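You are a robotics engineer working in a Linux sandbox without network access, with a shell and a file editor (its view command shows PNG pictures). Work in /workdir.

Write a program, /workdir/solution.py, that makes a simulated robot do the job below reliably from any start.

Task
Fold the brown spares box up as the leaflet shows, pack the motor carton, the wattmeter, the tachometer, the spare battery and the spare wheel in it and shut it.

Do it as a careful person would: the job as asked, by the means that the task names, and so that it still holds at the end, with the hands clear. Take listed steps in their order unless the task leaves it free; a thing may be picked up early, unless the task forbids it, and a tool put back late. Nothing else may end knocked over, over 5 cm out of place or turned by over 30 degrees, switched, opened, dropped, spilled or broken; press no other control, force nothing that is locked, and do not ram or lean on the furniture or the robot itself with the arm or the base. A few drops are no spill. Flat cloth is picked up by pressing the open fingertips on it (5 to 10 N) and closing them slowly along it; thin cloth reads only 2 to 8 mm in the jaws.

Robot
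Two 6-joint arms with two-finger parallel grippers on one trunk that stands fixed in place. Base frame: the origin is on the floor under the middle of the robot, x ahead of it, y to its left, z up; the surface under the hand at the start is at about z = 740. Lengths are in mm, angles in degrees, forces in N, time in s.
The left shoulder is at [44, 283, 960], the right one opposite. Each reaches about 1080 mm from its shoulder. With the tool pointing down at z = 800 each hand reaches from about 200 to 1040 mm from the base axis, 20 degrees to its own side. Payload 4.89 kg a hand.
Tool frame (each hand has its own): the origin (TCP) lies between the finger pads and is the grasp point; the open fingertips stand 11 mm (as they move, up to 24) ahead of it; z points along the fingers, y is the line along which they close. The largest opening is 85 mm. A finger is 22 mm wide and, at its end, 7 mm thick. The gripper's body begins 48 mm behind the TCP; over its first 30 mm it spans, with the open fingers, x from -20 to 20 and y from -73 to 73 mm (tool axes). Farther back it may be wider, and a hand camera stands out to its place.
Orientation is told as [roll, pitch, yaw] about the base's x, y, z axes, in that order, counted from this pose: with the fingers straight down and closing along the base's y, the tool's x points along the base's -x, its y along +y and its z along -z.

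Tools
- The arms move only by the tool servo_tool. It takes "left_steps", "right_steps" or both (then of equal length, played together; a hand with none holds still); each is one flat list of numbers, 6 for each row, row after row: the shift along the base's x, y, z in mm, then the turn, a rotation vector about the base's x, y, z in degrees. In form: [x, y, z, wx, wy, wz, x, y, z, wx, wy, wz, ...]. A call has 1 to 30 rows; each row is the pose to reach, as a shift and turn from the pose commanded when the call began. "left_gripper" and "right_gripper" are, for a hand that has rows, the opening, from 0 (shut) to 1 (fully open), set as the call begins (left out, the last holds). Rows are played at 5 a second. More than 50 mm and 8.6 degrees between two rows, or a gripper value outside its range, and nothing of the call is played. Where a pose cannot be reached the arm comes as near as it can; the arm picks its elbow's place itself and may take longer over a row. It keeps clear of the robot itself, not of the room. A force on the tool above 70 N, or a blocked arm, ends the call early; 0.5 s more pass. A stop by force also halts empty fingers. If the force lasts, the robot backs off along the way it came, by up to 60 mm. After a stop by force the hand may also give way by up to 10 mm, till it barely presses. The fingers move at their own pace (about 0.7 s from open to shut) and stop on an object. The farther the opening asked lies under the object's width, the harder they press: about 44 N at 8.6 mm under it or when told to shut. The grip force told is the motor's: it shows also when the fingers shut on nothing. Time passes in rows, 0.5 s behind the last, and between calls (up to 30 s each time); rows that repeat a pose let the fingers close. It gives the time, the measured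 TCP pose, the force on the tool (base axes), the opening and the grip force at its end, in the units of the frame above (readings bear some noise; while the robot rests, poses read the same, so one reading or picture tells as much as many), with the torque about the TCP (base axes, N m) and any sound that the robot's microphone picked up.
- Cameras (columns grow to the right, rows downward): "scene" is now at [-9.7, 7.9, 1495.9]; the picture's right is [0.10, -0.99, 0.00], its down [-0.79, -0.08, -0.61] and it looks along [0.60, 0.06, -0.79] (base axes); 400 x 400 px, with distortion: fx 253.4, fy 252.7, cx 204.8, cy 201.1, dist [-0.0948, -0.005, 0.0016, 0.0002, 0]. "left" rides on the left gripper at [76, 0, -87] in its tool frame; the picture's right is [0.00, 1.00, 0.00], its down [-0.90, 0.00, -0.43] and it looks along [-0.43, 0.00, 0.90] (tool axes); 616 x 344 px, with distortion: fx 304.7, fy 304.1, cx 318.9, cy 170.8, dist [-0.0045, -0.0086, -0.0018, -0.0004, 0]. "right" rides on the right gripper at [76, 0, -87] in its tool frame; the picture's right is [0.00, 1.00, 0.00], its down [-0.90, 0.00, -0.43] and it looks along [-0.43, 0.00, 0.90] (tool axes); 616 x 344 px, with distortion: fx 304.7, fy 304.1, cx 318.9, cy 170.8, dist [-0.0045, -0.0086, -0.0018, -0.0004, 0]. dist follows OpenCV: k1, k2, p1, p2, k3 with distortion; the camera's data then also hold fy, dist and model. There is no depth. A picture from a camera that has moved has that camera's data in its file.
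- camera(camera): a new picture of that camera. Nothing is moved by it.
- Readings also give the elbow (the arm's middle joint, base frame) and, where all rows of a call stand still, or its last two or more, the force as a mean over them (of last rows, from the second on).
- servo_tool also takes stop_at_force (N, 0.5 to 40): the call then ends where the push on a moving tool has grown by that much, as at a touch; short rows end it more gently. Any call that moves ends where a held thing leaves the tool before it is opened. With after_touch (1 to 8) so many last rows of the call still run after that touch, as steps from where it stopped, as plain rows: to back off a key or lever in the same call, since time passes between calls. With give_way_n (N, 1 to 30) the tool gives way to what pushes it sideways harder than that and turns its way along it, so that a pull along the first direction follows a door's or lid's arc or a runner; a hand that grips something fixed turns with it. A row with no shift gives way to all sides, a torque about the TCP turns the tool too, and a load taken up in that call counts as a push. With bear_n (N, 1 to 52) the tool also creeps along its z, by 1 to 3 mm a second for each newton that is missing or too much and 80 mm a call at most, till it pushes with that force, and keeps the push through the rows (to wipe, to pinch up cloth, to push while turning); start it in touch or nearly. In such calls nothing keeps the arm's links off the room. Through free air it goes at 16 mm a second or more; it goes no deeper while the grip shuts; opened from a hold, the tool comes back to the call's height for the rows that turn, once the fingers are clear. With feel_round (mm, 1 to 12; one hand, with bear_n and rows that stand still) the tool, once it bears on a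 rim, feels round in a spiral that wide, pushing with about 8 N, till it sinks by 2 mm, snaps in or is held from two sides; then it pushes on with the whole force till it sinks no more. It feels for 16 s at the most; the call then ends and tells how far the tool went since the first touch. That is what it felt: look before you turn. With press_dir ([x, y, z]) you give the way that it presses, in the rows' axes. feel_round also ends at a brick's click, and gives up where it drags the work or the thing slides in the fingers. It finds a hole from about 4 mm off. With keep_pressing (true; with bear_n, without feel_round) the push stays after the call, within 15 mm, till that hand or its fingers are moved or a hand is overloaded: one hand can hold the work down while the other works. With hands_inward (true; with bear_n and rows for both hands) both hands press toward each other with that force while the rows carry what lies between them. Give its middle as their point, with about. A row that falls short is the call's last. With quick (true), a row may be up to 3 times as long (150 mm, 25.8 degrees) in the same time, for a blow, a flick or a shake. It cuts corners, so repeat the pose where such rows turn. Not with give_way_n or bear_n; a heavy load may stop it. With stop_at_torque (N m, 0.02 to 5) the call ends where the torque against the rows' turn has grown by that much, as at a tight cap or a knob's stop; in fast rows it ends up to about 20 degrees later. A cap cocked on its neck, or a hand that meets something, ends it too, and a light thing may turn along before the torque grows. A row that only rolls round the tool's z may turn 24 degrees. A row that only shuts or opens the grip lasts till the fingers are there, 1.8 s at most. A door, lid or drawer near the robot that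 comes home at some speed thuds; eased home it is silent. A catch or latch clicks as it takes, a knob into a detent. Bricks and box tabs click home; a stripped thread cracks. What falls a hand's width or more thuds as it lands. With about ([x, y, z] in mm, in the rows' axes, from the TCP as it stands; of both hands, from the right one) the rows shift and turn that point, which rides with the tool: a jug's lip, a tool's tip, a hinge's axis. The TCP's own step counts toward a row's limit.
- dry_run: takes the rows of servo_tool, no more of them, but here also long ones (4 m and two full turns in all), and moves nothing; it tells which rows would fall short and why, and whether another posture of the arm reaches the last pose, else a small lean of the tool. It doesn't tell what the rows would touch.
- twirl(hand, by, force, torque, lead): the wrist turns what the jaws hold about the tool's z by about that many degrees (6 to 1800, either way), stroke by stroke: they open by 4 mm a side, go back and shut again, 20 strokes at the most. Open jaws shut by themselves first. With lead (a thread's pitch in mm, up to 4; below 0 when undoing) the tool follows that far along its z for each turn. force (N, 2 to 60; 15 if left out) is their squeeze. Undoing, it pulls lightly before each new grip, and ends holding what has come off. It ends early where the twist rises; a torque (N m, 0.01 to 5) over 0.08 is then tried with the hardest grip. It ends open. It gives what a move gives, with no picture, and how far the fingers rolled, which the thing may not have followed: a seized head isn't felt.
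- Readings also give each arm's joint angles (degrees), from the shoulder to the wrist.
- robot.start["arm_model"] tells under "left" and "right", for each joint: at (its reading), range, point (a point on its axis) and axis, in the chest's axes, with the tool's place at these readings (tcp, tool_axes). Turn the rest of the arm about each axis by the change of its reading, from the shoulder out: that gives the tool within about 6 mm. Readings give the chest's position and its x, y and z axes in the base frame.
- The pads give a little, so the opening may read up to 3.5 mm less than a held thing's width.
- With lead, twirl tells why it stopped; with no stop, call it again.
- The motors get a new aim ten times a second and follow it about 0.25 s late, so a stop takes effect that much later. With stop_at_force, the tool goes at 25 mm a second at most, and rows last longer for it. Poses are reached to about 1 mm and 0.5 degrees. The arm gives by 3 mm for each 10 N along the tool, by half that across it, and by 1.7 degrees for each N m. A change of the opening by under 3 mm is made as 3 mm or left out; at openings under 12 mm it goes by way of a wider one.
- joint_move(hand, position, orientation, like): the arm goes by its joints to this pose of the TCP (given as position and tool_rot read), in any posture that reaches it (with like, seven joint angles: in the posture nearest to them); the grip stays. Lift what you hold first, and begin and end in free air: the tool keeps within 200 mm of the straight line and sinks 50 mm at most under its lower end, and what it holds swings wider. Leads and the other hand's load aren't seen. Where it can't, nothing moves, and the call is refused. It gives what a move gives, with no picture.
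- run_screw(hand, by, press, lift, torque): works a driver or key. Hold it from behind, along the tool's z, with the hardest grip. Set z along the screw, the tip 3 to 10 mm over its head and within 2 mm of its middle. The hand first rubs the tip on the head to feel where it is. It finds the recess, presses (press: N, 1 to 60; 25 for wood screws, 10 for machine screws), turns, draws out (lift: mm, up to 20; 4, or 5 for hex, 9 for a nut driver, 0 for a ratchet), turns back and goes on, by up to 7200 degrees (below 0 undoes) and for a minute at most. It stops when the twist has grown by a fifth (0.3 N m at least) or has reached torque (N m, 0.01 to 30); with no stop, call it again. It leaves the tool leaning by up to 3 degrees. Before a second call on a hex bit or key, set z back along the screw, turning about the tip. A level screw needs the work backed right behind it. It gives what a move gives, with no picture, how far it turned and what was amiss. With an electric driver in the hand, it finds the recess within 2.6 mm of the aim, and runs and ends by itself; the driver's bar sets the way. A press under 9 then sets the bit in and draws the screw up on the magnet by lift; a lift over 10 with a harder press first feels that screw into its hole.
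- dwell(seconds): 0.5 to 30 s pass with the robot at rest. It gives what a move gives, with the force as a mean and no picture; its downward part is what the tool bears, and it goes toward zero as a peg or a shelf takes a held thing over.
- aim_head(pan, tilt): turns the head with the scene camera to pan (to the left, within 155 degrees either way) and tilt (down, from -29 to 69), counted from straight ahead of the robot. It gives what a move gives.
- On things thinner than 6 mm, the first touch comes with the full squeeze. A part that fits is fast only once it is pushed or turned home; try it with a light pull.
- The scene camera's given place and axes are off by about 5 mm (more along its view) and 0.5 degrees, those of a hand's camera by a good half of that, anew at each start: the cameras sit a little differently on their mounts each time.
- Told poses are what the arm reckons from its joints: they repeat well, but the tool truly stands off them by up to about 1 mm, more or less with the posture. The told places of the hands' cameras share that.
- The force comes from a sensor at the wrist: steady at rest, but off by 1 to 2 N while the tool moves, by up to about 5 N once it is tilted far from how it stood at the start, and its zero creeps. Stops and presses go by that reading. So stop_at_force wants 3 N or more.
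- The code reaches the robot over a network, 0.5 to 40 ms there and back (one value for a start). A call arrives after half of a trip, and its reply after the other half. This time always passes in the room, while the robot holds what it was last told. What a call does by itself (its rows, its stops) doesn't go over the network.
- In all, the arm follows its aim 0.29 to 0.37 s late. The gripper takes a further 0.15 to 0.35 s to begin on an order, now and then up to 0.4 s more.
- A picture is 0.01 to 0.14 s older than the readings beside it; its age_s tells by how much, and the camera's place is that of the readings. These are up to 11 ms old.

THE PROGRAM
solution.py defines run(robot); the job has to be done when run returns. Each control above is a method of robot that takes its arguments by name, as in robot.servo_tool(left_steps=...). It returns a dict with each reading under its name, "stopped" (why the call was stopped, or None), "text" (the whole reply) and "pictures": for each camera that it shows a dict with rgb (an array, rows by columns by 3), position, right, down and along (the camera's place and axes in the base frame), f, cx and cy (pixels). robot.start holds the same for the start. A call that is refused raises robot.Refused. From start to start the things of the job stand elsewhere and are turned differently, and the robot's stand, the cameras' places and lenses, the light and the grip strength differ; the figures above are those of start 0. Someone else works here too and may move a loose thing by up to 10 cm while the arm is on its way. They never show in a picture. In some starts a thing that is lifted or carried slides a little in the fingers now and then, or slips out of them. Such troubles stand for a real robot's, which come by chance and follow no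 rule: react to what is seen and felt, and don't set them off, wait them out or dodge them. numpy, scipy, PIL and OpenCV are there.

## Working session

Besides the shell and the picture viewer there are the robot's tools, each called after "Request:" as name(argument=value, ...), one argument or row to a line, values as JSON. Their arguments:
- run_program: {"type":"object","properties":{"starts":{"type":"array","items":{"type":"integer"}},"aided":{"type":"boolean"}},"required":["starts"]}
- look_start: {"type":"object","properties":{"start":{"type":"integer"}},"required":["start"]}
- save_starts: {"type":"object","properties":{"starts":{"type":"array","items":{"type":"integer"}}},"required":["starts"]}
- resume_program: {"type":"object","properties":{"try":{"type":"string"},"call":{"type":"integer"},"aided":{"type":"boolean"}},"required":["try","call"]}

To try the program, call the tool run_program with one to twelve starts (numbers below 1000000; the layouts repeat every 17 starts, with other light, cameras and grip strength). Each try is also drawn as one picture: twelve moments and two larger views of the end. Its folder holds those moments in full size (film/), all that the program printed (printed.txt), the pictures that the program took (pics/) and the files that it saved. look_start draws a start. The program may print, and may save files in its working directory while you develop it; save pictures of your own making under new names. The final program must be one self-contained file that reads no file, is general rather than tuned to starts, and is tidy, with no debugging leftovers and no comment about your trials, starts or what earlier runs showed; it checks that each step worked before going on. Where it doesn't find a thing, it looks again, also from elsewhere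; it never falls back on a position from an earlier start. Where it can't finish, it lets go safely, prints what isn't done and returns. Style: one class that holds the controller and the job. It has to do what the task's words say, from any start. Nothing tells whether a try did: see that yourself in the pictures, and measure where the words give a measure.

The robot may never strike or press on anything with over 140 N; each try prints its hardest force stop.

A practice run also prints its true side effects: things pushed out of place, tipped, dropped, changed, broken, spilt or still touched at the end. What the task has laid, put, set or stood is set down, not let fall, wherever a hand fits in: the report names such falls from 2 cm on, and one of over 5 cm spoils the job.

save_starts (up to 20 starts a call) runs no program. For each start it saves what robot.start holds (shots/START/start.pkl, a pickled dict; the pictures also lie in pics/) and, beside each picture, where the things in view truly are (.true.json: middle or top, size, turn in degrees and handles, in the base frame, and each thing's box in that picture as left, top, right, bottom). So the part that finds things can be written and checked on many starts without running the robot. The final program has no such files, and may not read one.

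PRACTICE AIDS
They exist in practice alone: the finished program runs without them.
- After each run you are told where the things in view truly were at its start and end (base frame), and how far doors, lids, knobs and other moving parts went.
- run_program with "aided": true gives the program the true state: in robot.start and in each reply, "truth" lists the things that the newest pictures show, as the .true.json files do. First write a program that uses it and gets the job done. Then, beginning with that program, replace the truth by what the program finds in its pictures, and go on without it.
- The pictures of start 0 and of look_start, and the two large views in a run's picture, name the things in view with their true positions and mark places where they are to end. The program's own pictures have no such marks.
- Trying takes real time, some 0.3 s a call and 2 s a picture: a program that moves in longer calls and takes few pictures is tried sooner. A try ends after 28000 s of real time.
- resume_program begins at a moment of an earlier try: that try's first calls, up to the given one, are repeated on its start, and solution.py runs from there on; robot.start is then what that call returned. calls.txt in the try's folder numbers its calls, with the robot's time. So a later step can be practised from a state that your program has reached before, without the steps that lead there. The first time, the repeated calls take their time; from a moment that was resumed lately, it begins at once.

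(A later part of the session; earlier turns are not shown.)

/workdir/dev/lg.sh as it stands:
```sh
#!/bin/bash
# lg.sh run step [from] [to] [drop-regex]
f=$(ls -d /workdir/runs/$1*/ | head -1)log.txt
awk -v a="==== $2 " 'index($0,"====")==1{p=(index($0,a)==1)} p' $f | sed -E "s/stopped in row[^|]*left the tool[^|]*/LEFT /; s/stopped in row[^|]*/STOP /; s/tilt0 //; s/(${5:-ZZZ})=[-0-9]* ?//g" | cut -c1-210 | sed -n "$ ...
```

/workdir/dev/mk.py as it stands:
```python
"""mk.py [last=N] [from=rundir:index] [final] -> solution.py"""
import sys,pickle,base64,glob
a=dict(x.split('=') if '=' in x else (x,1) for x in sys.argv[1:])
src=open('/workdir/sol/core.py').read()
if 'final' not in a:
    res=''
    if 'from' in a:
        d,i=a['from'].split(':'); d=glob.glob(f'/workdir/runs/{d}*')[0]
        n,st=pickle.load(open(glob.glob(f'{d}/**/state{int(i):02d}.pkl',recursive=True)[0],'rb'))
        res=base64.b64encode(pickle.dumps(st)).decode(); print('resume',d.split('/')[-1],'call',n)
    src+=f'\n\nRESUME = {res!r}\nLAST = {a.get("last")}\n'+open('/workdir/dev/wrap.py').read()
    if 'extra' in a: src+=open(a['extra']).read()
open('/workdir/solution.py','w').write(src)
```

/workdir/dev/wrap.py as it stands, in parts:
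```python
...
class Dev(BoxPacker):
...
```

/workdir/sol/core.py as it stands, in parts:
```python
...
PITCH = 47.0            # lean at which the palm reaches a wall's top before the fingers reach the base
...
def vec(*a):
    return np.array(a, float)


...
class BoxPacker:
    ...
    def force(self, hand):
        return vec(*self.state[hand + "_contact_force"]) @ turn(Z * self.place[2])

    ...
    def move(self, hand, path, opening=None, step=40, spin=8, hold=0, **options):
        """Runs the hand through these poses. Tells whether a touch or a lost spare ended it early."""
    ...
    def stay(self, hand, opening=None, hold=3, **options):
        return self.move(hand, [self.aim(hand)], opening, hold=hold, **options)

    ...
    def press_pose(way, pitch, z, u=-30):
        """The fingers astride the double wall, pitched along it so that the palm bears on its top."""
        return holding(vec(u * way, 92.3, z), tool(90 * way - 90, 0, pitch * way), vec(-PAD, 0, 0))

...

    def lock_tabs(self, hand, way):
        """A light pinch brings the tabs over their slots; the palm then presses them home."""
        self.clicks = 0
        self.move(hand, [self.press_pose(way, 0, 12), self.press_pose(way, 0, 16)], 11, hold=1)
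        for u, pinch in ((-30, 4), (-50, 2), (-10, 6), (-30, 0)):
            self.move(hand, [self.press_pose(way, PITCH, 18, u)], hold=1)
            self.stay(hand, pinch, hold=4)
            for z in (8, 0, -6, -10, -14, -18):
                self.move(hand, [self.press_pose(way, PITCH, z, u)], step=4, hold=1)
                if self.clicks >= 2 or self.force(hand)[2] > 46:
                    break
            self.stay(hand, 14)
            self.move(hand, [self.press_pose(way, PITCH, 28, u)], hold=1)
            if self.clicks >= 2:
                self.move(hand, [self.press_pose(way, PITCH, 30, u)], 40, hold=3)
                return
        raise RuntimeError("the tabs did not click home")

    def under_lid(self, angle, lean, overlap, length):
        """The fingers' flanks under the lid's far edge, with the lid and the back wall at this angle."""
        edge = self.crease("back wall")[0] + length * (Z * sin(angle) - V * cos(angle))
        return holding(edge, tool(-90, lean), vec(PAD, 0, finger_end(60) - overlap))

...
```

```bash
cd /workdir && dev/lg.sh 042_start2 6 2>&1 | head -120 | cut -c1-220
```

```text
==== 6 fold and lock the front wall (call 102)
103 243.9 make_room      R tip[ -59.5 -260.1  169.6] F[0.1 0.6 0.6] o84.7 | err[-0.6 -0.8 -0. ] LBE=83 LFE=84 LS=80 RBE=84 RFE=86 RS=80
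104 247.0 picture_from   L tip[-59.8 -20.3 220.2] F[0.1 0.2 0.1] o84.7 | err[-0.6 -0.8 -0. ] LBE=83 RBE=84 RFE=86 RS=80
105 PIC left
    FIT [ 687.2 -136.2    1. ] (178, 0) NFE=82 NBE=83 NS=81 FFE=80 FBE=83 FS=83 | err[-0.8 -0.2  0. ] LBE=83 RBE=84 RFE=86 RS=80
    PIN right [  0.  -50.    5.4] [ 0. 20. -0.] strain -266
106 251.5 hold_for       L tip[ -0.5 227.4   7.8] F[ 0.1 -0.8 -0.1] o54.0 | err[-0.8 -0.2  0. ] LFE=84 RFE=86
107 255.6 pin            R tip[  0.1 -49.7  12.6] F[ 0.5 -1.5  0.3] o0.0 | err[-0.8 -0.2  0. ] LBE=83 LS=80 RBE=84 RS=80
108 257.5 pin            R tip[ -0.  -49.9   2.6] F[-5.8 -2.  23.8] o0.0 | err[-0.8 -0.2  0. ] LBE=83 LS=80 RBE=84 RS=80
109 PIC left
    FIT [ 687.4 -136.     1. ] (12, 0) NFE=82 NBE=83 NS=81 FFE=80 FBE=83 FS=83 | err[-0.6 -0.  -0. ] LBE=83 LS=80 RBE=84 RS=80
110 259.7 fold_front_wal L tip[ -1.  227.3   8.8] F[-0.1 -0.6 -0.3] o44.1 | err[-0.6 -0.  -0. ] LBE=83 LS=80 RBE=84 RS=80
111 260.6 lift_edge      L tip[ -1.1 226.7   8.3] F[-0.  -0.1 -0.7] o44.1 | err[-0.6 -0.  -0. ] LBE=83 LS=80 RBE=84 RS=80
112 262.6 lift_edge      L tip[ -1.6 226.1  -0.4] F[-0.  -0.4  0.4] o44.1 STOP | err[-0.6 -0.  -0. ] LBE=83 LS=80 RBE=84 RS=80
113 265.6 lift_edge      L tip[ -0.3 219.4  -0.7] F[-1.   7.8  2.5] o44.1 | err[-0.6 -0.  -0. ] LBE=83 LS=80 RBE=84 RS=80
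114 270.4 lift_edge      L tip[  1.  210.7  37.4] F[-1.6  6.2  1.7] o43.7 | err[-1.6  1.  -0. ] FW=12 IW=10 LBE=83 LS=80 RBE=84 RS=80 WT=11
115 272.4 lift_edge      L tip[  0.9 185.1  74.9] F[0.9 3.9 2.4] o44.1 | err[-1.6  1.  -0. ] FW=35 IW=12 LBE=83 LS=80 RBE=84 RS=80 WT=13
116 275.6 fold_front_wal L tip[-0.8 94.2 94.3] F[-0.6  2.6  2.2] o44.1 | err[-1.6  1.  -0. ] FW=91 IW=8 LBE=83 LFE=94 RBE=84 RFE=94 RS=80 WT=10
117 279.0 fold_front_wal L tip[-0.1 59.5 62.5] F[-1.1  5.8  6.9] o54.3 | err[-1.6  1.  -0. ] FW=93 IW=28 LBE=83 LFE=108 RBE=84 RFE=109 WT=50
118 282.1 fold_front_wal L tip[32.2 73.2 60.6] F[-0.6  0.2  4.4] o54.0 | err[-1.6  1.  -0. ] FW=93 IW=30 LBE=83 LFE=109 RBE=84 RS=82 WT=52
119 283.4 roll_in        L tip[32.3 75.8 57.6] F[ 0.2 -3.   6. ] o54.3 | err[-1.6  1.  -0. ] FW=90 IW=37 LBE=83 LFE=105 RBE=84 RFE=106 WT=52
120 284.7 roll_in        L tip[32.5 75.9 53.4] F[-1.6 -3.6  7.5] o54.7 | err[-1.6  1.  -0. ] FW=90 IW=42 LBE=83 LFE=106 RBE=84 RFE=106 WT=52
121 286.0 roll_in        L tip[32.4 74.  50.4] F[-0.2 -4.2  8.4] o52.4 | err[-1.6  1.  -0. ] FW=91 IW=49 LBE=83 LFE=107 RBE=84 RFE=108 WT=48
122 287.3 roll_in        L tip[32.4 73.1 47.6] F[-2.1 -3.8 11.8] o47.5 | err[-1.6  1.  -0. ] FW=91 IW=63 LBE=83 LFE=106 RBE=84 RFE=106 WT=39
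123 288.6 roll_in        L tip[32.4 74.3 45.6] F[-1.6 -1.2 14.7] o44.5 | err[-1.6  1.  -0. ] FW=91 IW=76 LBE=83 LFE=103 RBE=84 RFE=104 WT=32
125 291.2 roll_in        L tip[32.4 78.7 33.6] F[-0.  -0.6  3.5] o38.4 | err[-1.6  1.  -0. ] FW=90 IW=78 LBE=83 LFE=92 RBE=84 RFE=91 WT=50
126 292.3 roll_in        L tip[32.7 80.9 30.3] F[-0.5 -1.   3.4] o35.7 | err[-1.6  1.  -0. ] FW=89 IW=83 LBE=83 LFE=91 RBE=84 RFE=90 WT=52
127 294.1 roll_in        L tip[32.6 83.  27.3] F[-0.2 -1.2  3.9] o31.9 | err[-1.6  1.  -0. ] FW=89 IW=91 LBE=83 LFE=90 RBE=84 RFE=90 WT=53
129 296.8 roll_in        L tip[32.7 85.4 23.7] F[-1.7 -2.7  1.6] o27.7 | err[-1.6  1.  -0. ] FW=89 IW=102 LBE=83 LFE=89 RBE=84 RFE=89 WT=50
130 298.6 roll_in        L tip[33.  87.1 22.1] F[-0.8 -3.6  2. ] o22.0 | err[-1.6  1.  -0. ] FW=89 IW=109 LBE=83 LFE=90 RBE=84 RFE=90 WT=50
132 301.5 roll_in        L tip[32.9 90.5 20. ] F[-0.2 -4.1  1.1] o17.5 | err[-1.6 -0.  -0. ] FW=90 IW=117 LBE=83 LFE=90 RBE=84 RFE=90 WT=51
133 302.8 lock_tabs      L tip[39.3 92.1 15.8] F[-5.3 -1.9  2. ] o11.8 | err[-2.6 -0.  -0. ] FW=90 IW=121 LBE=83 LFE=90 RBE=84 RFE=90 WT=55
135 306.1 lock_tabs      L tip[38.4 91.8 25. ] F[ 5.1 -1.8 -4.7] o11.8 | err[-2.6 -0.  -0. ] FW=90 IW=120 LBE=83 LFE=90 RBE=84 RFE=90 WT=55
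136 308.2 lock_tabs      L tip[38.3 93.1 25.2] F[ 4.6  0.4 -2.4] o9.1 | err[-1.6 -0.  -0. ] FW=90 IW=121 LBE=83 LFE=90 RBE=84 RFE=90 WT=58
137 309.7 lock_tabs      L tip[38.2 93.1 25. ] F[ 1.1  3.5 13.6] o9.1 | err[-1.6 -0.  -0. ] FW=90 IW=121 LBE=83 LFE=90 RBE=84 RFE=90 WT=59
138 311.0 lock_tabs      L tip[38.3 93.  25. ] F[ 0.1  5.4 28.4] o9.1 | err[-1.6 -0.  -0. ] FW=90 IW=120 LBE=83 LFE=90 RBE=84 RFE=90 WT=60
139 312.3 lock_tabs      L tip[38.4 93.1 24.9] F[-0.8  6.9 39.8] o9.1 | err[-1.6 -0.  -0. ] FW=90 IW=119 LBE=83 LFE=90 RBE=84 RFE=90 WT=60
140 313.4 lock_tabs      L tip[38.5 93.1 24.7] F[-1.3  7.9 47.4] o9.1 | err[-1.6 -0.  -0. ] FW=90 IW=118 LBE=83 LFE=90 RBE=84 RFE=90 WT=61
141 316.6 lock_tabs      L tip[38.  92.8 25.7] F[ 0.3 -1.5  0.1] o14.4 | err[-1.6 -0.  -0. ] FW=90 IW=117 LBE=83 LFE=90 RBE=84 RFE=90 WT=58
142 317.7 lock_tabs      L tip[37.2 91.4 35.1] F[ 0.9 -4.1 -4.2] o14.4 | err[-1.6 -0.  -0. ] FW=90 IW=117 LBE=83 LFE=90 RBE=84 RFE=90 WT=53
143 318.8 lock_tabs      L tip[57.  91.5 25.6] F[-0.7 -3.2 -2.1] o14.4 | err[-1.6 -0.  -0. ] FW=90 IW=119 LBE=83 LFE=90 RBE=84 RFE=90 WT=53
144 321.1 lock_tabs      L tip[57.1 93.3 25.6] F[-1.7  0.6 -2.9] o9.1 | err[-1.6 -0.  -0. ] FW=90 IW=121 LBE=83 LFE=90 RBE=84 RFE=90 WT=58
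145 322.6 lock_tabs      L tip[57.2 93.3 25.6] F[-3.3  2.8 14.7] o9.1 | err[-1.6 -0.  -0. ] FW=90 IW=120 LBE=83 LFE=90 RBE=84 RFE=90 WT=59
146 323.9 lock_tabs      L tip[57.2 93.2 25.5] F[-4.3  4.6 29.2] o9.1 | err[-2.6 -0.  -0. ] FW=90 IW=120 LBE=83 LFE=90 RBE=84 RFE=90 WT=60
147 325.2 lock_tabs      L tip[57.4 93.1 25.3] F[-4.9  5.6 38.5] o9.1 | err[-2.6 -0.  -0. ] FW=90 IW=119 LBE=83 LFE=90 RBE=84 RFE=90 WT=60
148 326.3 lock_tabs      L tip[57.2 93.  25.1] F[-5.2  6.2 46.4] o9.1 | err[-2.6 -0.  -0. ] FW=90 IW=119 LBE=83 LFE=90 RBE=84 RFE=90 WT=61
149 329.3 lock_tabs      L tip[57.1 93.1 25.9] F[-0.1 -1.9 -0.9] o14.4 | err[-2.6  1.  -0. ] FW=90 IW=117 LBE=83 LFE=90 RBE=84 RFE=90 WT=58
150 330.4 lock_tabs      L tip[57.7 91.2 34.5] F[ 0.6 -3.5 -4.5] o14.4 | err[-2.6 -0.  -0. ] FW=90 IW=117 LBE=83 LFE=90 RBE=84 RFE=90 WT=53
151 331.7 lock_tabs      L tip[17.7 91.8 25.8] F[ 2.6 -2.8 -1.4] o14.4 | err[-2.6 -0.  -0. ] FW=90 IW=120 LBE=83 LFE=90 RBE=84 RFE=90 WT=53
152 333.8 lock_tabs      L tip[17.3 93.1 25.8] F[-1.4  0.1 -3. ] o9.1 | err[-2.6 -0.  -0. ] FW=90 IW=121 LBE=83 LFE=90 RBE=84 RFE=90 WT=58
153 335.3 lock_tabs      L tip[17.4 93.  25.7] F[-0.7  4.4 13.5] o9.1 | err[-2.6 -0.  -0. ] FW=90 IW=120 LBE=83 LFE=90 RBE=84 RFE=90 WT=59
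154 336.6 lock_tabs      L tip[17.7 92.7 25.2] F[-2.9  6.4 27.3] o9.1 | err[-2.6  1.  -0. ] FW=90 IW=119 LBE=83 LFE=90 RBE=84 RFE=90 WT=60
155 337.9 lock_tabs      L tip[17.9 92.7 23.4] F[-2.7  7.1 34.2] o9.1 | err[-2.6  1.  -0. ] FW=90 IW=119 LBE=83 LFE=90 RBE=84 RFE=90 WT=61
156 339.0 lock_tabs      L tip[18.1 92.6 20.7] F[-2.7  7.8 37.8] o9.1 | err[-2.6  1.  -0. ] FW=90 IW=118 LBE=83 LFE=90 RBE=84 RFE=90 WT=61
157 340.1 lock_tabs      L tip[18.4 92.6 20.2] F[-2.7  5.7 43.4] o9.1 | err[-2.6  1.  -0. ] FW=90 IW=117 LBE=83 LFE=90 RBE=84 RFE=90 WT=63
158 341.2 lock_tabs      L tip[18.1 92.7 18.6] F[-2.7  6.  48.8] o9.5 | err[-2.6  1.  -0. ] FW=90 IW=106 LBE=83 LFE=90 RBE=84 RFE=90 WT=74
159 343.9 lock_tabs      L tip[18. 93. 19.] F[ 2.9 -0.4  0.1] o14.4 | err[-2.6  1.  -0. ] FW=90 IW=105 LBE=83 LFE=90 RBE=84 RFE=90 WT=74
160 345.2 lock_tabs      L tip[17.6 92.6 35.9] F[ 0.9 -0.4 -2.5] o14.4 | err[-2.6  1.  -0. ] FW=90 IW=107 LBE=83 LFE=90 RBE=84 RFE=90 WT=72
161 346.3 lock_tabs      L tip[37.4 92.4 26.1] F[ 1.1 -0.2 -2.8] o14.4 | err[-2.6  1.  -0. ] FW=90 IW=108 LBE=83 LFE=90 RBE=84 RFE=90 WT=71
162 348.4 lock_tabs      L tip[37.3 92.9 25.5] F[ 2.1  1.1 -2.5] o9.1 | err[-2.6  1.  -0. ] FW=90 IW=110 LBE=83 LFE=90 RBE=84 RFE=90 WT=70
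163 349.9 lock_tabs      L tip[37.4 92.7 25.5] F[-2.   5.  15.1] o9.1 | err[-2.6  1.  -0. ] FW=90 IW=111 LBE=83 LFE=90 RBE=84 RFE=90 WT=69
164 351.2 lock_tabs      L tip[37.4 92.7 25.5] F[-2.5  4.6 31.1] o9.1 | err[-2.6  1.  -0. ] FW=90 IW=111 LBE=83 LFE=90 RBE=84 RFE=90 WT=69
165 352.5 lock_tabs      L tip[37.5 92.7 25.4] F[-3.3  5.5 42.6] o9.1 | err[-2.6  1.  -0. ] FW=90 IW=111 LBE=83 LFE=90 RBE=84 RFE=90 WT=69
166 353.6 lock_tabs      L tip[37.6 92.6 25.3] F[-3.4  6.5 49.9] o9.1 | err[-2.6  1.  -0. ] FW=90 IW=110 LBE=83 LFE=90 RBE=84 RFE=90 WT=70
167 356.4 lock_tabs      L tip[37.5 92.4 25.8] F[ 0.1 -1.3  0. ] o14.1 | err[-2.6  1.  -0. ] FW=90 IW=108 LBE=83 LFE=90 RBE=84 RFE=90 WT=68
168 357.5 lock_tabs      L tip[37.6 90.9 35. ] F[ 1.7 -3.3 -4.1] o14.4 | err[-2.6  1.  -0. ] FW=90 IW=110 LBE=83 LFE=90 RBE=84 RFE=90 WT=62
!!!! RuntimeError('the tabs did not click home')
169 359.7 withdraw       L tip[ 38.1  92.1 110.6] F[ 1.3 -0.2 -2.7] o14.1 | err[-2.6  1.  -0. ] FW=52 IW=72 LBE=83 LFE=84 LS=85 RBE=84 RS=85 WT=39
170 361.2 withdraw       R tip[ -0.6 -49.9  98.6] F[ 1.  -1.9 -1.2] o0.0 | err[-2.6  1.  -0. ] FW=52 IW=72 LBE=83 LFE=84 RBE=84 RFE=86 RS=85 WT=39
171 363.5 make_room      R tip[ -59.9 -260.3  170. ] F[ 0.2  0.6 -0.2] o0.0 | err[-2.6  1.  -0. ] FW=52 IW=72 LFE=84 LS=85 RFE=86 RS=85 WT=39
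173 373.2 picture_from   L tip[-59.9 -19.4 220.3] F[ 0.2 -0.2 -0.3] o85.1 | err[-2.6  1.  -0. ] IW=72 RBE=84 RFE=86 RS=85 WT=39
174 PIC left
    FIT [ 689.  -136.9    1.5] (179, 0) NFE=83 NBE=83 NS=84 FFE=80 FBE=82 FS=87 | err[-1.   0.1  0.5] IW=72 RBE=84 RFE=86 RS=85 WT=39
    PIN right [  0.  -50.    5.4] [ 0. 20. -0.] strain -263
176 381.6 hold_for       L tip[ 32.7 148.8  51.3] F[-1.7  0.8 -0.2] o54.0 | err[-1.   0.1  0.5] FW=52 IW=72 LFE=84 LS=85 RFE=86 WT=39
177 384.6 pin            R tip[ -0.2 -50.   12.7] F[ 0.9 -1.9 -0.7] o0.0 | err[-1.   0.1  0.5] FW=52 IW=72 LBE=83 LFE=84 LS=85 RBE=84 RS=85 WT=39
178 386.4 pin            R tip[  0.1 -49.8   2.7] F[-5.3 -2.  25. ] o0.0 | err[-1.   0.1  0.5] FW=52 IW=72 LBE=83 LFE=84 LS=85 RBE=84 RS=85 WT=39
179 PIC left
    FIT [ 690.6 -135.5    1.5] (114, 0) NFE=81 NBE=83 NS=86 FFE=80 FBE=82 FS=85 | err[0.6 1.5 0.5] FW=52 IW=72 LBE=83 LFE=84 LS=85 RBE=84 RS=85 WT=39
180 388.5 fold_front_wal L tip[ 30.8 147.9  52.4] F[-1.7  0.6 -0.2] o75.2 | err[0.6 1.5 0.5] FW=52 IW=72 LBE=83 LFE=84 LS=85 RBE=84 RS=85 WT=39
181 393.7 fold_front_wal L tip[33.4 84.2 50.3] F[ 0.3 -1.   0.5] o75.2 | err[0.6 1.5 0.5] FW=52 IW=71 LBE=83 LFE=84 RBE=84 RFE=86 WT=38
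182 395.0 roll_in        L tip[33.1 80.2 54.4] F[-0.2 -0.5 -0.2] o55.9 | err[0.6 1.5 0.5] FW=52 IW=72 LBE=83 LFE=84 RBE=84 RFE=86 WT=40
183 396.3 roll_in        L tip[33.7 80.2 52.4] F[-0.4  0.4  5.5] o56.2 | err[-0.4  1.5 -0.5] FW=52 IW=72 LBE=83 LFE=83 RBE=84 RFE=86 WT=41
184 397.6 roll_in        L tip[33.8 80.5 52.6] F[-4.1  4.4 14.6] o52.8 | err[-0.4  1.5 -0.5] FW=53 IW=72 LBE=83 LFE=86 RBE=84 RFE=86 WT=42
185 398.9 roll_in        L tip[33.9 80.  51.4] F[-4.7  3.4 18.1] o47.9 | err[-0.4  1.5 -0.5] FW=55 IW=69 LBE=83 LFE=89 RBE=84 RFE=90 WT=51
186 400.2 roll_in        L tip[34.1 81.1 51.5] F[-5.   8.2 28.5] o45.2 | err[-0.4  1.5  0.5] FW=54 IW=68 LBE=83 LFE=89 RBE=84 RFE=89 WT=53
187 401.5 roll_in        L tip[34.2 80.8 51. ] F[-6.1  8.8 35.9] o45.6 | err[-0.4  1.5  0.5] FW=54 IW=62 LBE=83 LFE=89 RBE=84 RFE=89 WT=58
188 402.6 roll_in        L tip[34.4 80.9 50.6] F[-7.1  9.2 42.3] o46.0 | err[-0.4  1.5  0.5] FW=53 IW=57 LBE=83 LFE=89 RBE=84 RFE=89 WT=62
189 404.4 roll_in        L tip[34.5 82.  49.9] F[-7.5 11.6 43.8] o46.4 | err[-0.4  1.5  0.5] FW=53 IW=56 LBE=83 LFE=88 RBE=84 RFE=88 WT=64
190 411.0 roll_in        L tip[34.5 79.2 28.6] F[ 2.5 -0.2  4.7] o46.0 | err[-0.4  2.5  0.5] FW=62 IW=70 LBE=83 LFE=129 RBE=84 RFE=119 WT=49
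191 412.5 roll_in        L tip[34.1 82.4 30. ] F[ -0.4 -12.6  14.6] o33.4 | err[-0.4  2.5  0.5] FW=52 IW=80 LBE=83 LFE=119 RBE=84 RFE=88 WT=42
192 413.6 roll_in        L tip[34.1 82.8 30. ] F[-0.8 -7.4 18.2] o33.4 | err[-0.4  2.5  0.5] FW=52 IW=80 LBE=83 LFE=119 RBE=84 RFE=88 WT=41
193 415.6 lock_tabs      L tip[40.5 91.7 21.3] F[-4.8  0.4  9.4] o35.7 | err[-0.4  2.5  0.5] FW=40 IW=81 LBE=83 LFE=113 RBE=84 RFE=87 WT=43
194 417.7 lock_tabs      L tip[42.9 92.2 36.2] F[15.4 -0.5 15.7] o35.3 | err[-0.4  1.5 -0.5] FW=36 IW=82 LBE=83 LFE=107 RBE=84 RFE=87 WT=44
195 424.2 lock_tabs      L tip[42.2 92.4 35.9] F[12.6  1.  15.4] o35.3 | err[-0.4  1.5 -0.5] FW=36 IW=82 LBE=83 LFE=107 RBE=84 RFE=97 WT=44
196 425.7 lock_tabs      L tip[42.6 92.5 35.2] F[12.8  2.4 31.8] o35.3 | err[-0.4  1.5 -0.5] FW=36 IW=83 LBE=83 LFE=107 RBE=84 RFE=101 WT=44
197 427.0 lock_tabs      L tip[42.9 92.1 33.9] F[14.4  3.5 43.5] o35.3 | err[-0.4  1.5 -0.5] FW=36 IW=83 LBE=83 LFE=107 RBE=84 RFE=107 WT=44
198 428.3 lock_tabs      L tip[42.8 91.8 33.7] F[13.3  5.2 55.3] o35.3 | err[-0.4  1.5 -0.5] FW=36 IW=83 LBE=83 LFE=108 RBE=84 RFE=114 WT=44
199 435.9 lock_tabs      L tip[42.9 92.3 34.1] F[ 0.8 -0.6 -0.4] o35.3 | err[-0.4  1.5 -0.5] FW=35 IW=83 LBE=83 LFE=106 RBE=84 RFE=103 WT=44
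200 437.9 lock_tabs      L tip[37.6 92.1 36.8] F[-0.2 -0.8 -2.1] o35.3 | err[-0.4  1.5 -0.5] FW=34 IW=81 LBE=83 LFE=96 RBE=84 RFE=89 WT=44
201 439.0 lock_tabs      L tip[50.1 88.7 35.5] F[-21.4  -2.1  13.1] o35.3 | err[-6.4  0.5  2.5] FW=34 IW=82 LBE=83 LFE=96 RBE=84 RFE=90 WT=44
202 445.5 lock_tabs      L tip[51.1 88.9 35.3] F[-17.7  -2.6  13.6] o35.3 | err[-7.4  0.5  2.5] FW=33 IW=82 LBE=83 LFE=96 RBE=84 RFE=90 WT=44
203 447.0 lock_tabs      L tip[51.4 88.  34.5] F[-20.1  -3.   30.4] o35.3 | err[-7.4  0.5  2.5] FW=34 IW=83 LBE=83 LFE=97 RBE=84 RFE=91 WT=44
204 448.3 lock_tabs      L tip[51.6 87.9 34.3] F[-17.8  -1.7  44.8] o35.7 | err[-7.4  0.5  2.5] FW=34 IW=83 LBE=83 LFE=97 RBE=84 RFE=93 WT=44
205 449.6 lock_tabs      L tip[51.7 87.9 34. ] F[-17.9  -0.7  56. ] o36.1 | err[-7.4  0.5  2.5] FW=33 IW=83 LBE=83 LFE=96 RBE=84 RFE=96 WT=44
206 457.2 lock_tabs      L tip[51.1 88.9 34.8] F[-1.  -1.  -0.5] o35.3 | err[-7.4  0.5  2.5] FW=32 IW=82 LBE=83 LFE=95 RBE=84 RFE=90 WT=44
207 458.3 lock_tabs      L tip[56.2 91.3 37.8] F[-4.4 -1.3  0.2] o35.3 | err[-7.4  0.5  2.5] FW=28 IW=80 LBE=83 LFE=90 RBE=84 RFE=86 WT=43
209 460.7 lock_tabs      L tip[18.6 92.4 26.3] F[ 2.7 -0.3 -0.7] o35.3 | err[-6.4  0.5  2.5] FW=24 IW=90 LBE=83 LFE=89 RBE=84 RFE=89 WT=48
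210 467.2 lock_tabs      L tip[18.3 92.4 26. ] F[ 2.1  0.  -0.5] o35.3 | err[-6.4  0.5  2.5] FW=24 IW=90 LBE=83 LFE=89 RBE=84 RFE=89 WT=48
211 468.7 lock_tabs      L tip[19.8 93.  20.7] F[4.8 1.9 6.4] o35.3 | err[-6.4  0.5  2.5] FW=18 IW=92 LBE=83 LFE=88 RBE=84 RFE=88 WT=53
212 470.0 lock_tabs      L tip[22.8 93.2 16. ] F[14.8 -0.3 13.6] o35.3 | err[-6.4  0.5  2.5] FW=12 IW=96 LBE=83 LFE=86 RBE=84 RFE=88 WT=54
213 471.3 lock_tabs      L tip[22.6 93.1 15.9] F[13.   0.4 24.9] o35.3 | err[-6.4  0.5  2.5] FW=12 IW=97 LBE=83 LFE=86 RBE=84 RFE=88 WT=54
214 472.4 lock_tabs      L tip[22.4 92.9 15.7] F[12.9  1.5 32.8] o35.3 | err[-6.4  0.5  2.5] FW=12 IW=97 LBE=83 LFE=86 RBE=84 RFE=88 WT=55
222 488.6 lock_tabs      L tip[21.8 92.  13. ] F[15.1  2.3 37.5] o35.3 | err[-5.4  0.5  2.5] FW=7 IW=100 LBE=83 LFE=84 RBE=84 RFE=88 WT=54
223 489.7 lock_tabs      L tip[21.8 91.6 12.9] F[12.5  2.6 43.3] o35.3 | err[-5.4  1.5  2.5] FW=7 IW=100 LBE=83 LFE=84 RBE=84 RFE=88 WT=55
224 497.3 lock_tabs      L tip[21.7 92.5 14.3] F[ 1.5 -0.2 -1. ] o35.3 | err[-5.4  1.5  2.5] FW=8 IW=97 LBE=83 LFE=84 RBE=84 RFE=88 WT=54
226 499.2 lock_tabs      L tip[16.8 91.8 35.4] F[ 1.2 -0.7 -2.5] o35.7 | err[-5.4  1.5  2.5] FW=22 IW=80 LBE=83 LFE=84 RBE=84 RFE=86 WT=44
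227 501.3 lock_tabs      L tip[36.6 91.5 24.9] F[ 1.4 -0.1 -1.3] o35.7 | err[-5.4  1.5  2.5] FW=18 IW=90 LBE=83 LFE=84 RBE=84 RFE=86 WT=48
228 507.8 lock_tabs      L tip[36.5 91.4 24.8] F[ 1.7  0.1 -1.4] o35.7 | err[-5.4  1.5  2.5] FW=18 IW=90 LBE=83 LFE=84 RBE=84 RFE=86 WT=48
229 509.3 lock_tabs      L tip[36.5 91.7 16.2] F[1.8 1.2 0.7] o35.3 | err[-5.4  1.5  2.5] FW=10 IW=96 LBE=83 LFE=85 RBE=84 RFE=86 WT=54
```

```bash
cd /workdir && for r in 042_start13 042_start3 042_start5 042_start7 042_start14 041_start4; do echo == $r; dev/lg.sh $r 6 1 200 'LBE|LFE|RBE|RFE|LS|RS' 2>&1 | grep lock_tabs | cut -c1-160; done; cat dev/wrap.py
```

```text
== 042_start13
134 314.3 lock_tabs      L tip[39.5 91.9 13.7] F[-6.7 -0.2  0.3] o12.9 | err[-2.3 -0.  -0.7] FW=90 IW=122 WT=53
135 316.4 lock_tabs      L tip[38.9 92.5 26.3] F[ 5.8 -1.3 -0.7] o12.2 | err[-3.3 -0.  -0.7] FW=90 IW=121 WT=54
136 318.6 lock_tabs      L tip[38.7 93.8 26. ] F[3.4 2.4 2.6] o9.1 | err[-3.3 -0.  -0.7] FW=90 IW=121 WT=58
137 320.1 lock_tabs      L tip[38.7 93.7 25.9] F[ 4.   4.6 18.6] o9.1 | err[-2.3 -0.  -0.7] FW=90 IW=120 WT=60
138 321.4 lock_tabs      L tip[38.5 93.7 24.3] F[ 1.8  6.1 31.6] o9.5 | err[-2.3 -0.  -0.7] FW=90 IW=118 WT=61
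139 322.7 lock_tabs      L tip[37.8 93.7 20. ] F[ 2.7  5.5 37.5] o9.5 heard: click, click | err[-2.3 -0.  -0.7] FW=90 IW=100 WT=80
140 325.5 lock_tabs      L tip[37.2 94.1 19.8] F[3.7 0.7 4. ] o13.7 | err[-2.3 -0.  -0.7] FW=90 IW=100 WT=79
141 326.6 lock_tabs      L tip[37.9 91.8 35.7] F[3.1 0.3 0.6] o13.7 | err[-2.3 -0.  -0.7] FW=90 IW=100 WT=79
142 328.1 lock_tabs      L tip[38.2 92.5 37.7] F[2.2 0.6 1.5] o39.5 | err[-2.3 -0.  -0.7] FW=90 IW=100 WT=79
== 042_start3
124 282.7 lock_tabs      L tip[39.2 91.1 15.5] F[-2.7 -3.   2.6] o12.9 | err[-0.2  0.8 -0. ] FW=90 IW=122 WT=52
127 287.5 lock_tabs      L tip[37.9 91.5 26.4] F[ 2.9 -5.5  1. ] o12.0 | err[-0.2  0.8 -0. ] FW=90 IW=121 WT=54
128 289.6 lock_tabs      L tip[37.5 92.8 25.9] F[ 1.8 -3.4  0.6] o9.2 | err[-0.2  0.8 -0. ] FW=90 IW=120 WT=59
129 291.1 lock_tabs      L tip[37.6 92.8 25.6] F[ 0.6 -1.4 18.3] o9.2 | err[-0.2  0.8 -0. ] FW=90 IW=119 WT=60
130 292.4 lock_tabs      L tip[37.1 92.9 21.8] F[-0.1 -0.5 28.4] o9.2 | err[-0.2  0.8 -0. ] FW=90 IW=118 WT=61
131 294.3 lock_tabs      L tip[36.4 92.7 17.6] F[-1.1 -2.  32.6] o9.5 heard: click, click | err[-0.2  0.8 -0. ] FW=90 IW=99 WT=81
132 297.0 lock_tabs      L tip[36.3 93.7 18.2] F[ 1.  -2.   3.4] o13.7 | err[-0.2  0.8 -0. ] FW=90 IW=100 WT=80
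133 298.1 lock_tabs      L tip[37.4 92.6 35.7] F[-0.2 -1.8  0.5] o13.7 | err[-0.2  0.8 -0. ] FW=90 IW=100 WT=80
134 299.6 lock_tabs      L tip[38.  92.7 38.3] F[-0.8 -1.   1.1] o39.5 | err[-0.2  0.8 -0. ] FW=90 IW=100 WT=80
== 042_start5
131 297.1 lock_tabs      L tip[-38.9  91.9  17.7] F[ 4.3 10.   3.3] o12.4 | err[-1.6 -0.8 -1. ] FW=90 IW=122 WT=52
132 300.5 lock_tabs      L tip[-37.6  91.4  26.3] F[-1.7  7.3  2.9] o12.8 | err[-1.6 -0.8 -1. ] FW=90 IW=122 WT=52
133 302.6 lock_tabs      L tip[-37.7  93.   26.2] F[-3.3 13.   4.8] o9.2 | err[-1.6 -0.8 -1. ] FW=90 IW=121 WT=58
134 304.0 lock_tabs      L tip[-37.6  93.   25.9] F[-8.1 13.5 32.5] o9.2 | err[-1.6 -0.8 -1. ] FW=90 IW=120 WT=60
135 305.3 lock_tabs      L tip[-37.   92.9  22.5] F[-8.1 15.  44.3] o9.2 | err[-1.6 -0.8 -1. ] FW=90 IW=119 WT=61
136 306.5 lock_tabs      L tip[-36.   92.7  18.5] F[-11.2  13.   50.1] o9.6 | err[-1.6  0.2 -1. ] FW=90 IW=114 WT=66
137 308.4 lock_tabs      L tip[-33.3  90.2  11.2] F[-6.4  6.7 30.9] o14.8 heard: click, click | err[-1.6  0.2 -1. ] FW=90 IW=98 WT=81
138 309.4 lock_tabs      L tip[-37.2  89.7  34.9] F[-0.3  3.8 -1.2] o14.8 | err[-1.6  0.2 -1. ] FW=90 IW=100 WT=79
139 310.9 lock_tabs      L tip[-37.3  88.9  37.7] F[-0.7  0.7  0.9] o40.0 | err[-1.6  0.2 -1. ] FW=90 IW=100 WT=79
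== 042_start7
131 295.6 lock_tabs      L tip[39.2 92.3 14.2] F[-2.9 -0.2 -0.4] o12.0 | err[-1.9  0.8 -0.2] FW=90 IW=113 WT=63
133 298.3 lock_tabs      L tip[38.  92.3 25.7] F[ 1.4 -0.9 -2.1] o12.0 | err[-1.9  0.8 -0.2] FW=90 IW=116 WT=59
134 300.4 lock_tabs      L tip[38.3 93.3 25.6] F[ 1.1  2.  -1.7] o9.2 | err[-1.9  0.8 -0.2] FW=90 IW=120 WT=60
135 301.8 lock_tabs      L tip[38.5 93.2 25.4] F[-1.   4.6 15.5] o9.2 | err[-1.9  0.8 -0.2] FW=90 IW=119 WT=60
136 303.7 lock_tabs      L tip[37.5 93.2 20.8] F[-1.9  4.9 24.1] o9.2 | err[-1.9  0.8 -0.2] FW=90 IW=116 WT=63
137 305.0 lock_tabs      L tip[37.2 93.2 17.2] F[-1.   5.4 29.3] o9.6 heard: click, click | err[-1.9  0.8 -0.2] FW=90 IW=100 WT=80
138 307.5 lock_tabs      L tip[36.7 93.7 17.2] F[-0.5 -0.4  1.6] o13.7 | err[-1.9  0.8 -0.2] FW=90 IW=100 WT=79
139 308.5 lock_tabs      L tip[37.1 92.3 36. ] F[ 0.3  0.5 -1.7] o13.7 | err[-1.9  0.8 -0.2] FW=90 IW=100 WT=79
140 310.0 lock_tabs      L tip[37.8 92.3 37.7] F[ 0.2 -0.1 -2. ] o39.6 | err[-1.9  0.8 -0.2] FW=90 IW=100 WT=79
== 042_start14
125 282.8 lock_tabs      L tip[-38.7  92.   16.6] F[ 6.5 -1.6 -0.2] o11.5 | err[-1.3 -0.6 -0.5] FW=90 IW=121 WT=54
126 284.9 lock_tabs      L tip[-37.7  92.3  26.4] F[-1.  -2.2  1.8] o11.2 | err[-1.3 -0.6 -0.5] FW=90 IW=120 WT=56
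127 286.9 lock_tabs      L tip[-38.   93.1  26. ] F[-2.3  0.8  3.2] o9.2 | err[-1.3 -0.6 -0.5] FW=90 IW=121 WT=59
128 288.4 lock_tabs      L tip[-37.7  93.2  25.5] F[-5.8  2.9 26.9] o9.2 | err[-1.3 -0.6 -0.5] FW=90 IW=120 WT=60
129 289.7 lock_tabs      L tip[-36.7  93.2  20.8] F[-7.2  5.  36.9] o9.2 | err[-1.3 -0.6 -0.5] FW=90 IW=119 WT=61
130 291.0 lock_tabs      L tip[-35.7  93.2  16.9] F[-9.6  7.  42.8] o9.5 | err[-2.3  0.4 -0.5] FW=90 IW=111 WT=69
131 292.1 lock_tabs      L tip[-35.2  93.2  14.3] F[-10.9   7.7  46. ] o9.5 heard: click, click | err[-2.3  0.4 -0.5] FW=90 IW=99 WT=82
132 294.1 lock_tabs      L tip[-33.1  91.3   9.9] F[-7.4  3.5 35.4] o14.3 | err[-2.3  0.4 -0.5] FW=90 IW=95 WT=84
133 295.2 lock_tabs      L tip[-37.1  91.8  35.8] F[ 0.2 -0.6  0.3] o14.3 | err[-2.3  0.4 -0.5] FW=90 IW=95 WT=84
134 296.7 lock_tabs      L tip[-37.2  92.2  38. ] F[ 0.3 -0.6  0.4] o40.3 | err[-2.3  0.4 -0.5] FW=90 IW=95 WT=84
== 041_start4
 32 270.1 lock_tabs      L tip[-39.1  92.2  16.8] F[4.7 6.6 2.1] o12.8 | err[-2.1 -1.5 -0.1] FW=90 IW=119 WT=55
 33 272.1 lock_tabs      L tip[-37.8  92.   25.9] F[ 1.   6.  -2.6] o12.8 | err[-2.1 -0.5 -0.1] FW=90 IW=120 WT=54
 34 274.2 lock_tabs      L tip[-37.8  93.6  26. ] F[ 2.2 10.2 -3.6] o9.2 | err[-2.1 -0.5 -0.1] FW=90 IW=120 WT=59
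 35 275.6 lock_tabs      L tip[-37.6  93.6  24.5] F[-1.8 12.6 20.7] o9.2 | err[-2.1 -0.5 -0.1] FW=90 IW=119 WT=60
 36 276.9 lock_tabs      L tip[-35.9  93.4  18.9] F[-4.1 12.8 30.1] o9.5 | err[-2.1 -0.5 -0.1] FW=90 IW=115 WT=65
 37 278.1 lock_tabs      L tip[-35.1  93.3  15.4] F[-7.9 14.9 36.2] o9.5 | err[-2.1 -0.5 -0.1] FW=90 IW=109 WT=71
 38 279.1 lock_tabs      L tip[-34.3  93.3  12.7] F[-7.5 15.8 40.2] o9.5 heard: click, click | err[-2.1 -0.5 -0.1] FW=90 IW=101 WT=80
 39 281.1 lock_tabs      L tip[-33.3  90.2  10.5] F[-6.4  8.7 33.3] o14.8 | err[-2.1 -0.5 -0.1] FW=90 IW=95 WT=84
 40 282.5 lock_tabs      L tip[-36.9  90.7  35.2] F[ 3.8  0.1 -3.8] o14.5 LEFT | err[-2.1 -0.5 -0.1] FW=90 IW=96 WT=83
 41 283.9 lock_tabs      L tip[-37.4  91.9  37.7] F[ 3.7 -1.2 -3.7] o40.5 | err[-2.1 -0.5 -0.1] FW=90 IW=96 WT=83


# ---------------- development wrapper
import pickle, base64, traceback, time
np.set_printoptions(precision=1, suppress=True, linewidth=220)
KEEP = ('shoulder', 'home', 'mount', 'board_z', 'board', 'place', 'angles', 'slack', 'spares', 'front_hand', 'pinning')
SHORT = lambda n: ''.join(w[0] for w in n.replace('brown spares box ', '').split()).upper()
class Dev(BoxPacker):
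    def __init__(s, robot):
        s.log = open('log.txt', 'w'); s.T = {}; s.first = 0
        if RESUME:
            st = pickle.loads(base64.b64decode(RESUME))
            if 'arm_model' not in robot.start:
                robot.start['arm_model'] = {h: {'point': [[0, 0, 0]]} for h in HANDS}
        super().__init__(robot)
        if RESUME:
            s.first = st.pop('index'); s.__dict__.update(st)
    def say(s, *a): print(*a, file=s.log, flush=True)
    def truth(s, r):
        T = {t['name']: t for t in r.get('truth', []) or []}
        s.T.update(T); b = T.get('brown spares box')
        out = ''
        if b:
            out = 'err%s tilt%s ' % (vec(*(s.place[:2] - b['centre'][:2]), wrap(s.place[2] - b['yaw'] - 180)), b['tilt'])
        out += ' '.join('%s=%.0f' % (SHORT(n), t['now']) for n, t in sorted(T.items()) if 'now' in t and abs(t['now']) >= 0.5)
        return out
    def move(s, hand, path, opening=None, **k):
        try:
            return super().move(hand, path, opening, **k)
        finally:
            fr = traceback.extract_stack(limit=6)
            who = [f.name for f in fr if f.name not in ('move', 'stay', 'shift', 'travel')][-1]
            extra = [l[:110] for l in s.state['text'].split('\n') if not l.startswith(('time_s', 'left_', 'right_', 'chest', 'head', 'left joints', 'right joints', 'truth', 'stops so far', 'hardest press'))]
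            s.say('%3d %5.1f %-14s %s tip%s F%s o%.1f' % (s.robot._n, s.state['time_s'], who[:14], hand[0].upper(), s.tip(hand), s.force(hand), s.opening(hand)), *extra, '|', s.truth(s.state))
    def picture(s, camera, reply=None):
        s.last = reply or s.robot.camera(camera=camera)
        s.say('%3d PIC %s' % (s.robot._n, camera))
        return super().picture(camera, s.last)
    def fit_box(s, pics, *a, **k):
        super().fit_box(pics, *a, **k)
        s.say('    FIT', s.place, tuple(map(int, s.agreement(pics[0]))), ' '.join('%s=%.0f' % (SHORT(n), s.angles[n]) for n in s.slack), '|', s.truth(s.last))
    def note_spares(s, pic):
        f = super().note_spares(pic); s.truth(s.last)
        s.say('    SPARES', *['%s%s' % (m.split()[-1][:4], s.spare_in_box(m)[0][:2]) + ('e%s' % np.r_[p[:2] - s.T[m]['centre'][:2], wrap(p[2] - s.T[m]['yaw'], 180)] if m in s.T else '') for m, p in f.items()])
        return f
    def plan_pin(s, *a, **k):
        p = super().plan_pin(*a, **k); s.say('    PIN', a[0], p[0], tool_angles(p[1]), 'strain %.0f' % s.strain(a[0], [p])); return p
    def best_place(s, *a):
        p = super().best_place(*a); s.say('    PLACE', p, s.to_box(vec(*p[:2], 0))[:2]); return p
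    def steps(s):
        s.names = [x[0] for x in super().steps()]
        return super().steps()[s.first:LAST]
    def attempt(s, what, step, *args):
        i = s.names.index(what) if what in s.names else -1
        st = {k: getattr(s, k) for k in KEEP if hasattr(s, k)}; st['index'] = i
        pickle.dump((s.robot._n, st), open('state%02d.pkl' % i, 'wb'))
        s.say('==== %d %s (call %d)' % (i, what, s.robot._n))
        def logged(*a):
            try: return step(*a)
            except Exception as e:
                s.say('!!!!', repr(e)); raise
        return super().attempt(what, logged, *args)
def run(robot):
    d = Dev(robot)
    d.run()
    print('t=%.0f' % d.state['time_s'])
```

```bash
cd /workdir && python3 - <<'E'
import re
s=open('sol/core.py').read()
a=s.index('    def lock_tabs(self'); b=s.index('    def under_lid(')
s=s[:a]+'''    def lock_tabs(self, hand, way):
        """A light pinch brings the tabs over their slots; the palm is then levered and pressed down on the wall."""
        self.clicks = 0
        self.move(hand, [self.press_pose(way, 0, 12), self.press_pose(way, 0, 16)], 11, hold=1)
        for u, pinch in ((-30, 6), (-10, 7), (-45, 5), (-20, 3)):
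            self.move(hand, [self.press_pose(way, PITCH - 7, z, u) for z in (16, 8)], hold=1)
            self.stay(hand, pinch, hold=4)
            for z in (6, 0, -5, -10, -14, -18):
                self.move(hand, [self.press_pose(way, PITCH, z, u)], step=4, spin=2, hold=1)
                if self.clicks >= 2 or self.force(hand)[2] > 50:
                    break
            self.move(hand, [self.press_pose(way, PITCH, 12, u)], step=8)
            self.stay(hand, 13)
            self.move(hand, [self.press_pose(way, PITCH + 3, -8, u)], step=4, hold=2)
            self.move(hand, [self.press_pose(way, PITCH, 24, u)], step=12, hold=1)
            if self.clicks >= 2:
                self.move(hand, [self.press_pose(way, PITCH, 30, u)], 40, hold=3)
                return
        raise RuntimeError("the tabs did not click home")

'''+s[b:]
open('sol/core.py','w').write(s)
E
cat > dev/x_lock.py <<'E'
def run(robot):
    d = Dev(robot); d.place = vec(687.4, -136, 1.0); d.pinning = 'right'
    try:
        d.lock_tabs('left', -1)
    except RuntimeError as e: print(e)
    d.log.close(); print(open('log.txt').read())
E
python3 dev/mk.py from=042_start2:6 extra=dev/x_lock.py; grep -n "^13[0-3]" runs/042_start2/calls.txt | cut -c1-150
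```

```text
resume 042_start2 call 102
130:130 300.6 s servo_tool
131:131 301.5 s servo_tool
132:132 302.8 s servo_tool
133:133 304.6 s servo_tool
```

Request:
resume_program(
  try="042_start2",
  call=132,
  aided=true,
)

```text
start 2: the program ran to its end; ended at 325 s after 14 calls; force stops 0; side effects: order box is still touched; picture: runs/044_start2/film.png
truly, at the start (base frame, mm): brown spares box middle [735.0, -49.0, 756.0], turned -179.0 degrees; motor carton middle [818.0, 306.0, 766.0], turned -89.0 degrees; brown spares box inside top [735.0, -50.0, 758.0], turned -179.0 degrees; wattmeter middle [728.0, 304.0, 765.0], turned -89.0 degrees; tachometer middle [638.0, 303.0, 765.0], turned -89.0 degrees; spare battery middle [890.0, 234.0, 766.0], turned -61.0 degrees; spare wheel middle [650.0, 205.0, 763.0], turned -89.0 degrees; brown spares box right side middle [617.0, -51.0, 756.0], turned to 0.0 degrees (shut 90.0, open 0.0); brown spares box right back ear middle [619.0, -174.0, 756.0], turned to 0.0 degrees (shut 90.0, open 0.0); brown spares box right front ear middle [615.0, 71.0, 756.0], turned to -0.0 degrees (shut 90.0, open 0.0); packing board middle [731.0, -91.0, 747.0], turned -89.0 degrees; brown spares box back wall middle [737.0, -172.0, 756.0], turned to -0.0 degrees (shut 90.0, open 0.0); brown spares box right lid wing middle [632.0, -296.0, 756.0], turned to 0.0 degrees (shut 90.0, open 0.0); brown spares box front wall middle [733.0, 74.0, 756.0], turned to -0.0 degrees (shut 90.0, open 0.0); brown spares box lid middle [740.0, -290.0, 756.0], turned to 0.0 degrees (shut 90.0, open 0.0); brown spares box wall top middle [732.0, 104.0, 756.0], turned to -0.0 degrees (shut 90.0, open 0.0)
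truly, at the end (base frame, mm): brown spares box middle [688.0, -136.0, 756.0], turned -178.0 degrees; motor carton middle [818.0, 306.0, 766.0], turned -89.0 degrees; brown spares box inside top [688.0, -138.0, 758.0], turned -178.0 degrees; wattmeter middle [728.0, 304.0, 765.0], turned -89.0 degrees; tachometer middle [638.0, 303.0, 765.0], turned -89.0 degrees; spare battery middle [891.0, 234.0, 766.0], turned -61.0 degrees; spare wheel middle [650.0, 205.0, 763.0], turned -89.0 degrees; brown spares box wall top middle [686.0, -42.0, 810.0], turned to 80.4 degrees (shut 90.0, open 0.0); brown spares box inner wall middle [686.0, -46.0, 785.0], turned to 98.7 degrees (shut 90.0, open 0.0); brown spares box front wall middle [685.0, -39.0, 783.0], turned to 89.5 degrees (shut 90.0, open 0.0); brown spares box back wall middle [692.0, -259.0, 756.0], turned to 0.2 degrees (shut 90.0, open 0.0); brown spares box right back ear middle [629.0, -234.0, 783.0], turned to 84.1 degrees (shut 90.0, open 0.0); brown spares box left back ear middle [754.0, -231.0, 783.0], turned to 83.2 degrees (shut 90.0, open 0.0); packing board middle [731.0, -91.0, 747.0], turned -89.0 degrees; brown spares box right front ear middle [623.0, -44.0, 784.0], turned to 89.6 degrees (shut 90.0, open 0.0); brown spares box right side middle [596.0, -139.0, 783.0], turned to 88.9 degrees (shut 90.0, open 0.0)
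truly, parts that move: brown spares box right side turns from 90 (shut) to 0 (open) degrees: 0 at the start, 0 to 146.3 on the way, 88.9 at the end; brown spares box right back ear turns from 90 (shut) to 0 (open) degrees: 0 at the start, -27.9 to 147.5 on the way, 84.1 at the end; brown spares box right front ear turns from 90 (shut) to 0 (open) degrees: -0 at the start, -27.9 to 150 on the way, 89.6 at the end; brown spares box back wall turns from 90 (shut) to 0 (open) degrees: -0 at the start, -0.1 to 0.3 on the way, 0.2 at the end; brown spares box right lid wing turns from 90 (shut) to 0 (open) degrees: 0 at the start, 0 to 0 on the way, 0 at the end; brown spares box front wall turns from 90 (shut) to 0 (open) degrees: -0 at the start, -0 to 93.1 on the way, 89.5 at the end; brown spares box lid turns from 90 (shut) to 0 (open) degrees: 0 at the start, -0.1 to 0 on the way, -0.1 at the end; brown spares box wall top turns from 90 (shut) to 0 (open) degrees: -0 at the start, -0 to 81.8 on the way, 80.4 at the end
  2 304.1 lock_tabs      L tip[41.1 92.4 15. ] F[-4.3 -2.5  0.3] o11.8 | err[-2.6  0.   0. ] tilt0 FW=90 IW=121 LBE=83 LFE=90 RBE=84 RFE=90 WT=55
  4 307.5 lock_tabs      L tip[38.6 92.3 18.1] F[ 0.8 -2.3  1.8] o11.0 | err[-2.6  0.   0. ] tilt0 FW=90 IW=120 LBE=83 LFE=90 RBE=84 RFE=90 WT=56
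  5 309.6 lock_tabs      L tip[38.8 93.3 17.4] F[ 0.9 -0.8  0.4] o9.1 | err[-2.6  0.   0. ] tilt0 FW=90 IW=120 LBE=83 LFE=90 RBE=84 RFE=90 WT=59
  6 311.4 lock_tabs      L tip[38.6 93.4 17.5] F[ 8.1 -1.4  5.8] o9.1 | err[-2.6  0.   0. ] tilt0 FW=90 IW=120 LBE=83 LFE=90 RBE=84 RFE=90 WT=60
  7 312.6 lock_tabs      L tip[38.4 93.4 17.5] F[ 8.  -0.4 17. ] o9.1 | err[-2.6  0.   0. ] tilt0 FW=90 IW=119 LBE=83 LFE=90 RBE=84 RFE=90 WT=60
  8 313.9 lock_tabs      L tip[38.5 93.4 17.4] F[ 7.4  0.7 26.7] o9.1 | err[-1.6  0.   0. ] tilt0 FW=90 IW=119 LBE=83 LFE=90 RBE=84 RFE=90 WT=61
  9 315.2 lock_tabs      L tip[38.4 93.5 16.8] F[ 6.7  2.2 35.1] o9.1 | err[-1.6  0.   0. ] tilt0 FW=90 IW=112 LBE=83 LFE=90 RBE=84 RFE=90 WT=68
 10 316.4 lock_tabs      L tip[38.3 93.3 15.3] F[ 6.4  2.1 40.4] o9.5 heard: click, click | err[-1.6  0.   0. ] tilt0 FW=90 IW=100 LBE=83 LFE=90 RBE=84 RFE=90 WT=80
 11 317.9 lock_tabs      L tip[36.9 94.2 15.7] F[ 5.4 -0.9 -8.4] o9.5 | err[-1.6  0.  -1. ] tilt0 FW=90 IW=100 LBE=83 LFE=90 RBE=84 RFE=90 WT=80
 12 320.2 lock_tabs      L tip[36.3 94.4 16.4] F[ 3.  -0.2 -0.1] o12.5 | err[-0.6  0.  -1. ] tilt0 FW=90 IW=100 LBE=83 LFE=90 RBE=84 RFE=90 WT=79
 13 322.3 lock_tabs      L tip[37.1 92.7 15.2] F[10.8 -2.2 31.1] o12.5 | err[-0.6  0.  -1. ] tilt0 FW=90 IW=97 LBE=83 LFE=90 RBE=84 RFE=90 WT=82
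 14 323.8 lock_tabs      L tip[37.2 92.7 31.4] F[ 0.2  1.8 -4.3] o12.9 | err[-0.6  0.  -1. ] tilt0 FW=90 IW=98 LBE=83 LFE=90 RBE=84 RFE=90 WT=81
 15 325.3 lock_tabs      L tip[37.5 92.8 38.3] F[ 0.9 -0.2 -3. ] o39.5 | err[-0.6  0.  -1. ] tilt0 FW=90 IW=99 LBE=83 LFE=90 RBE=84 RFE=90 WT=80
```

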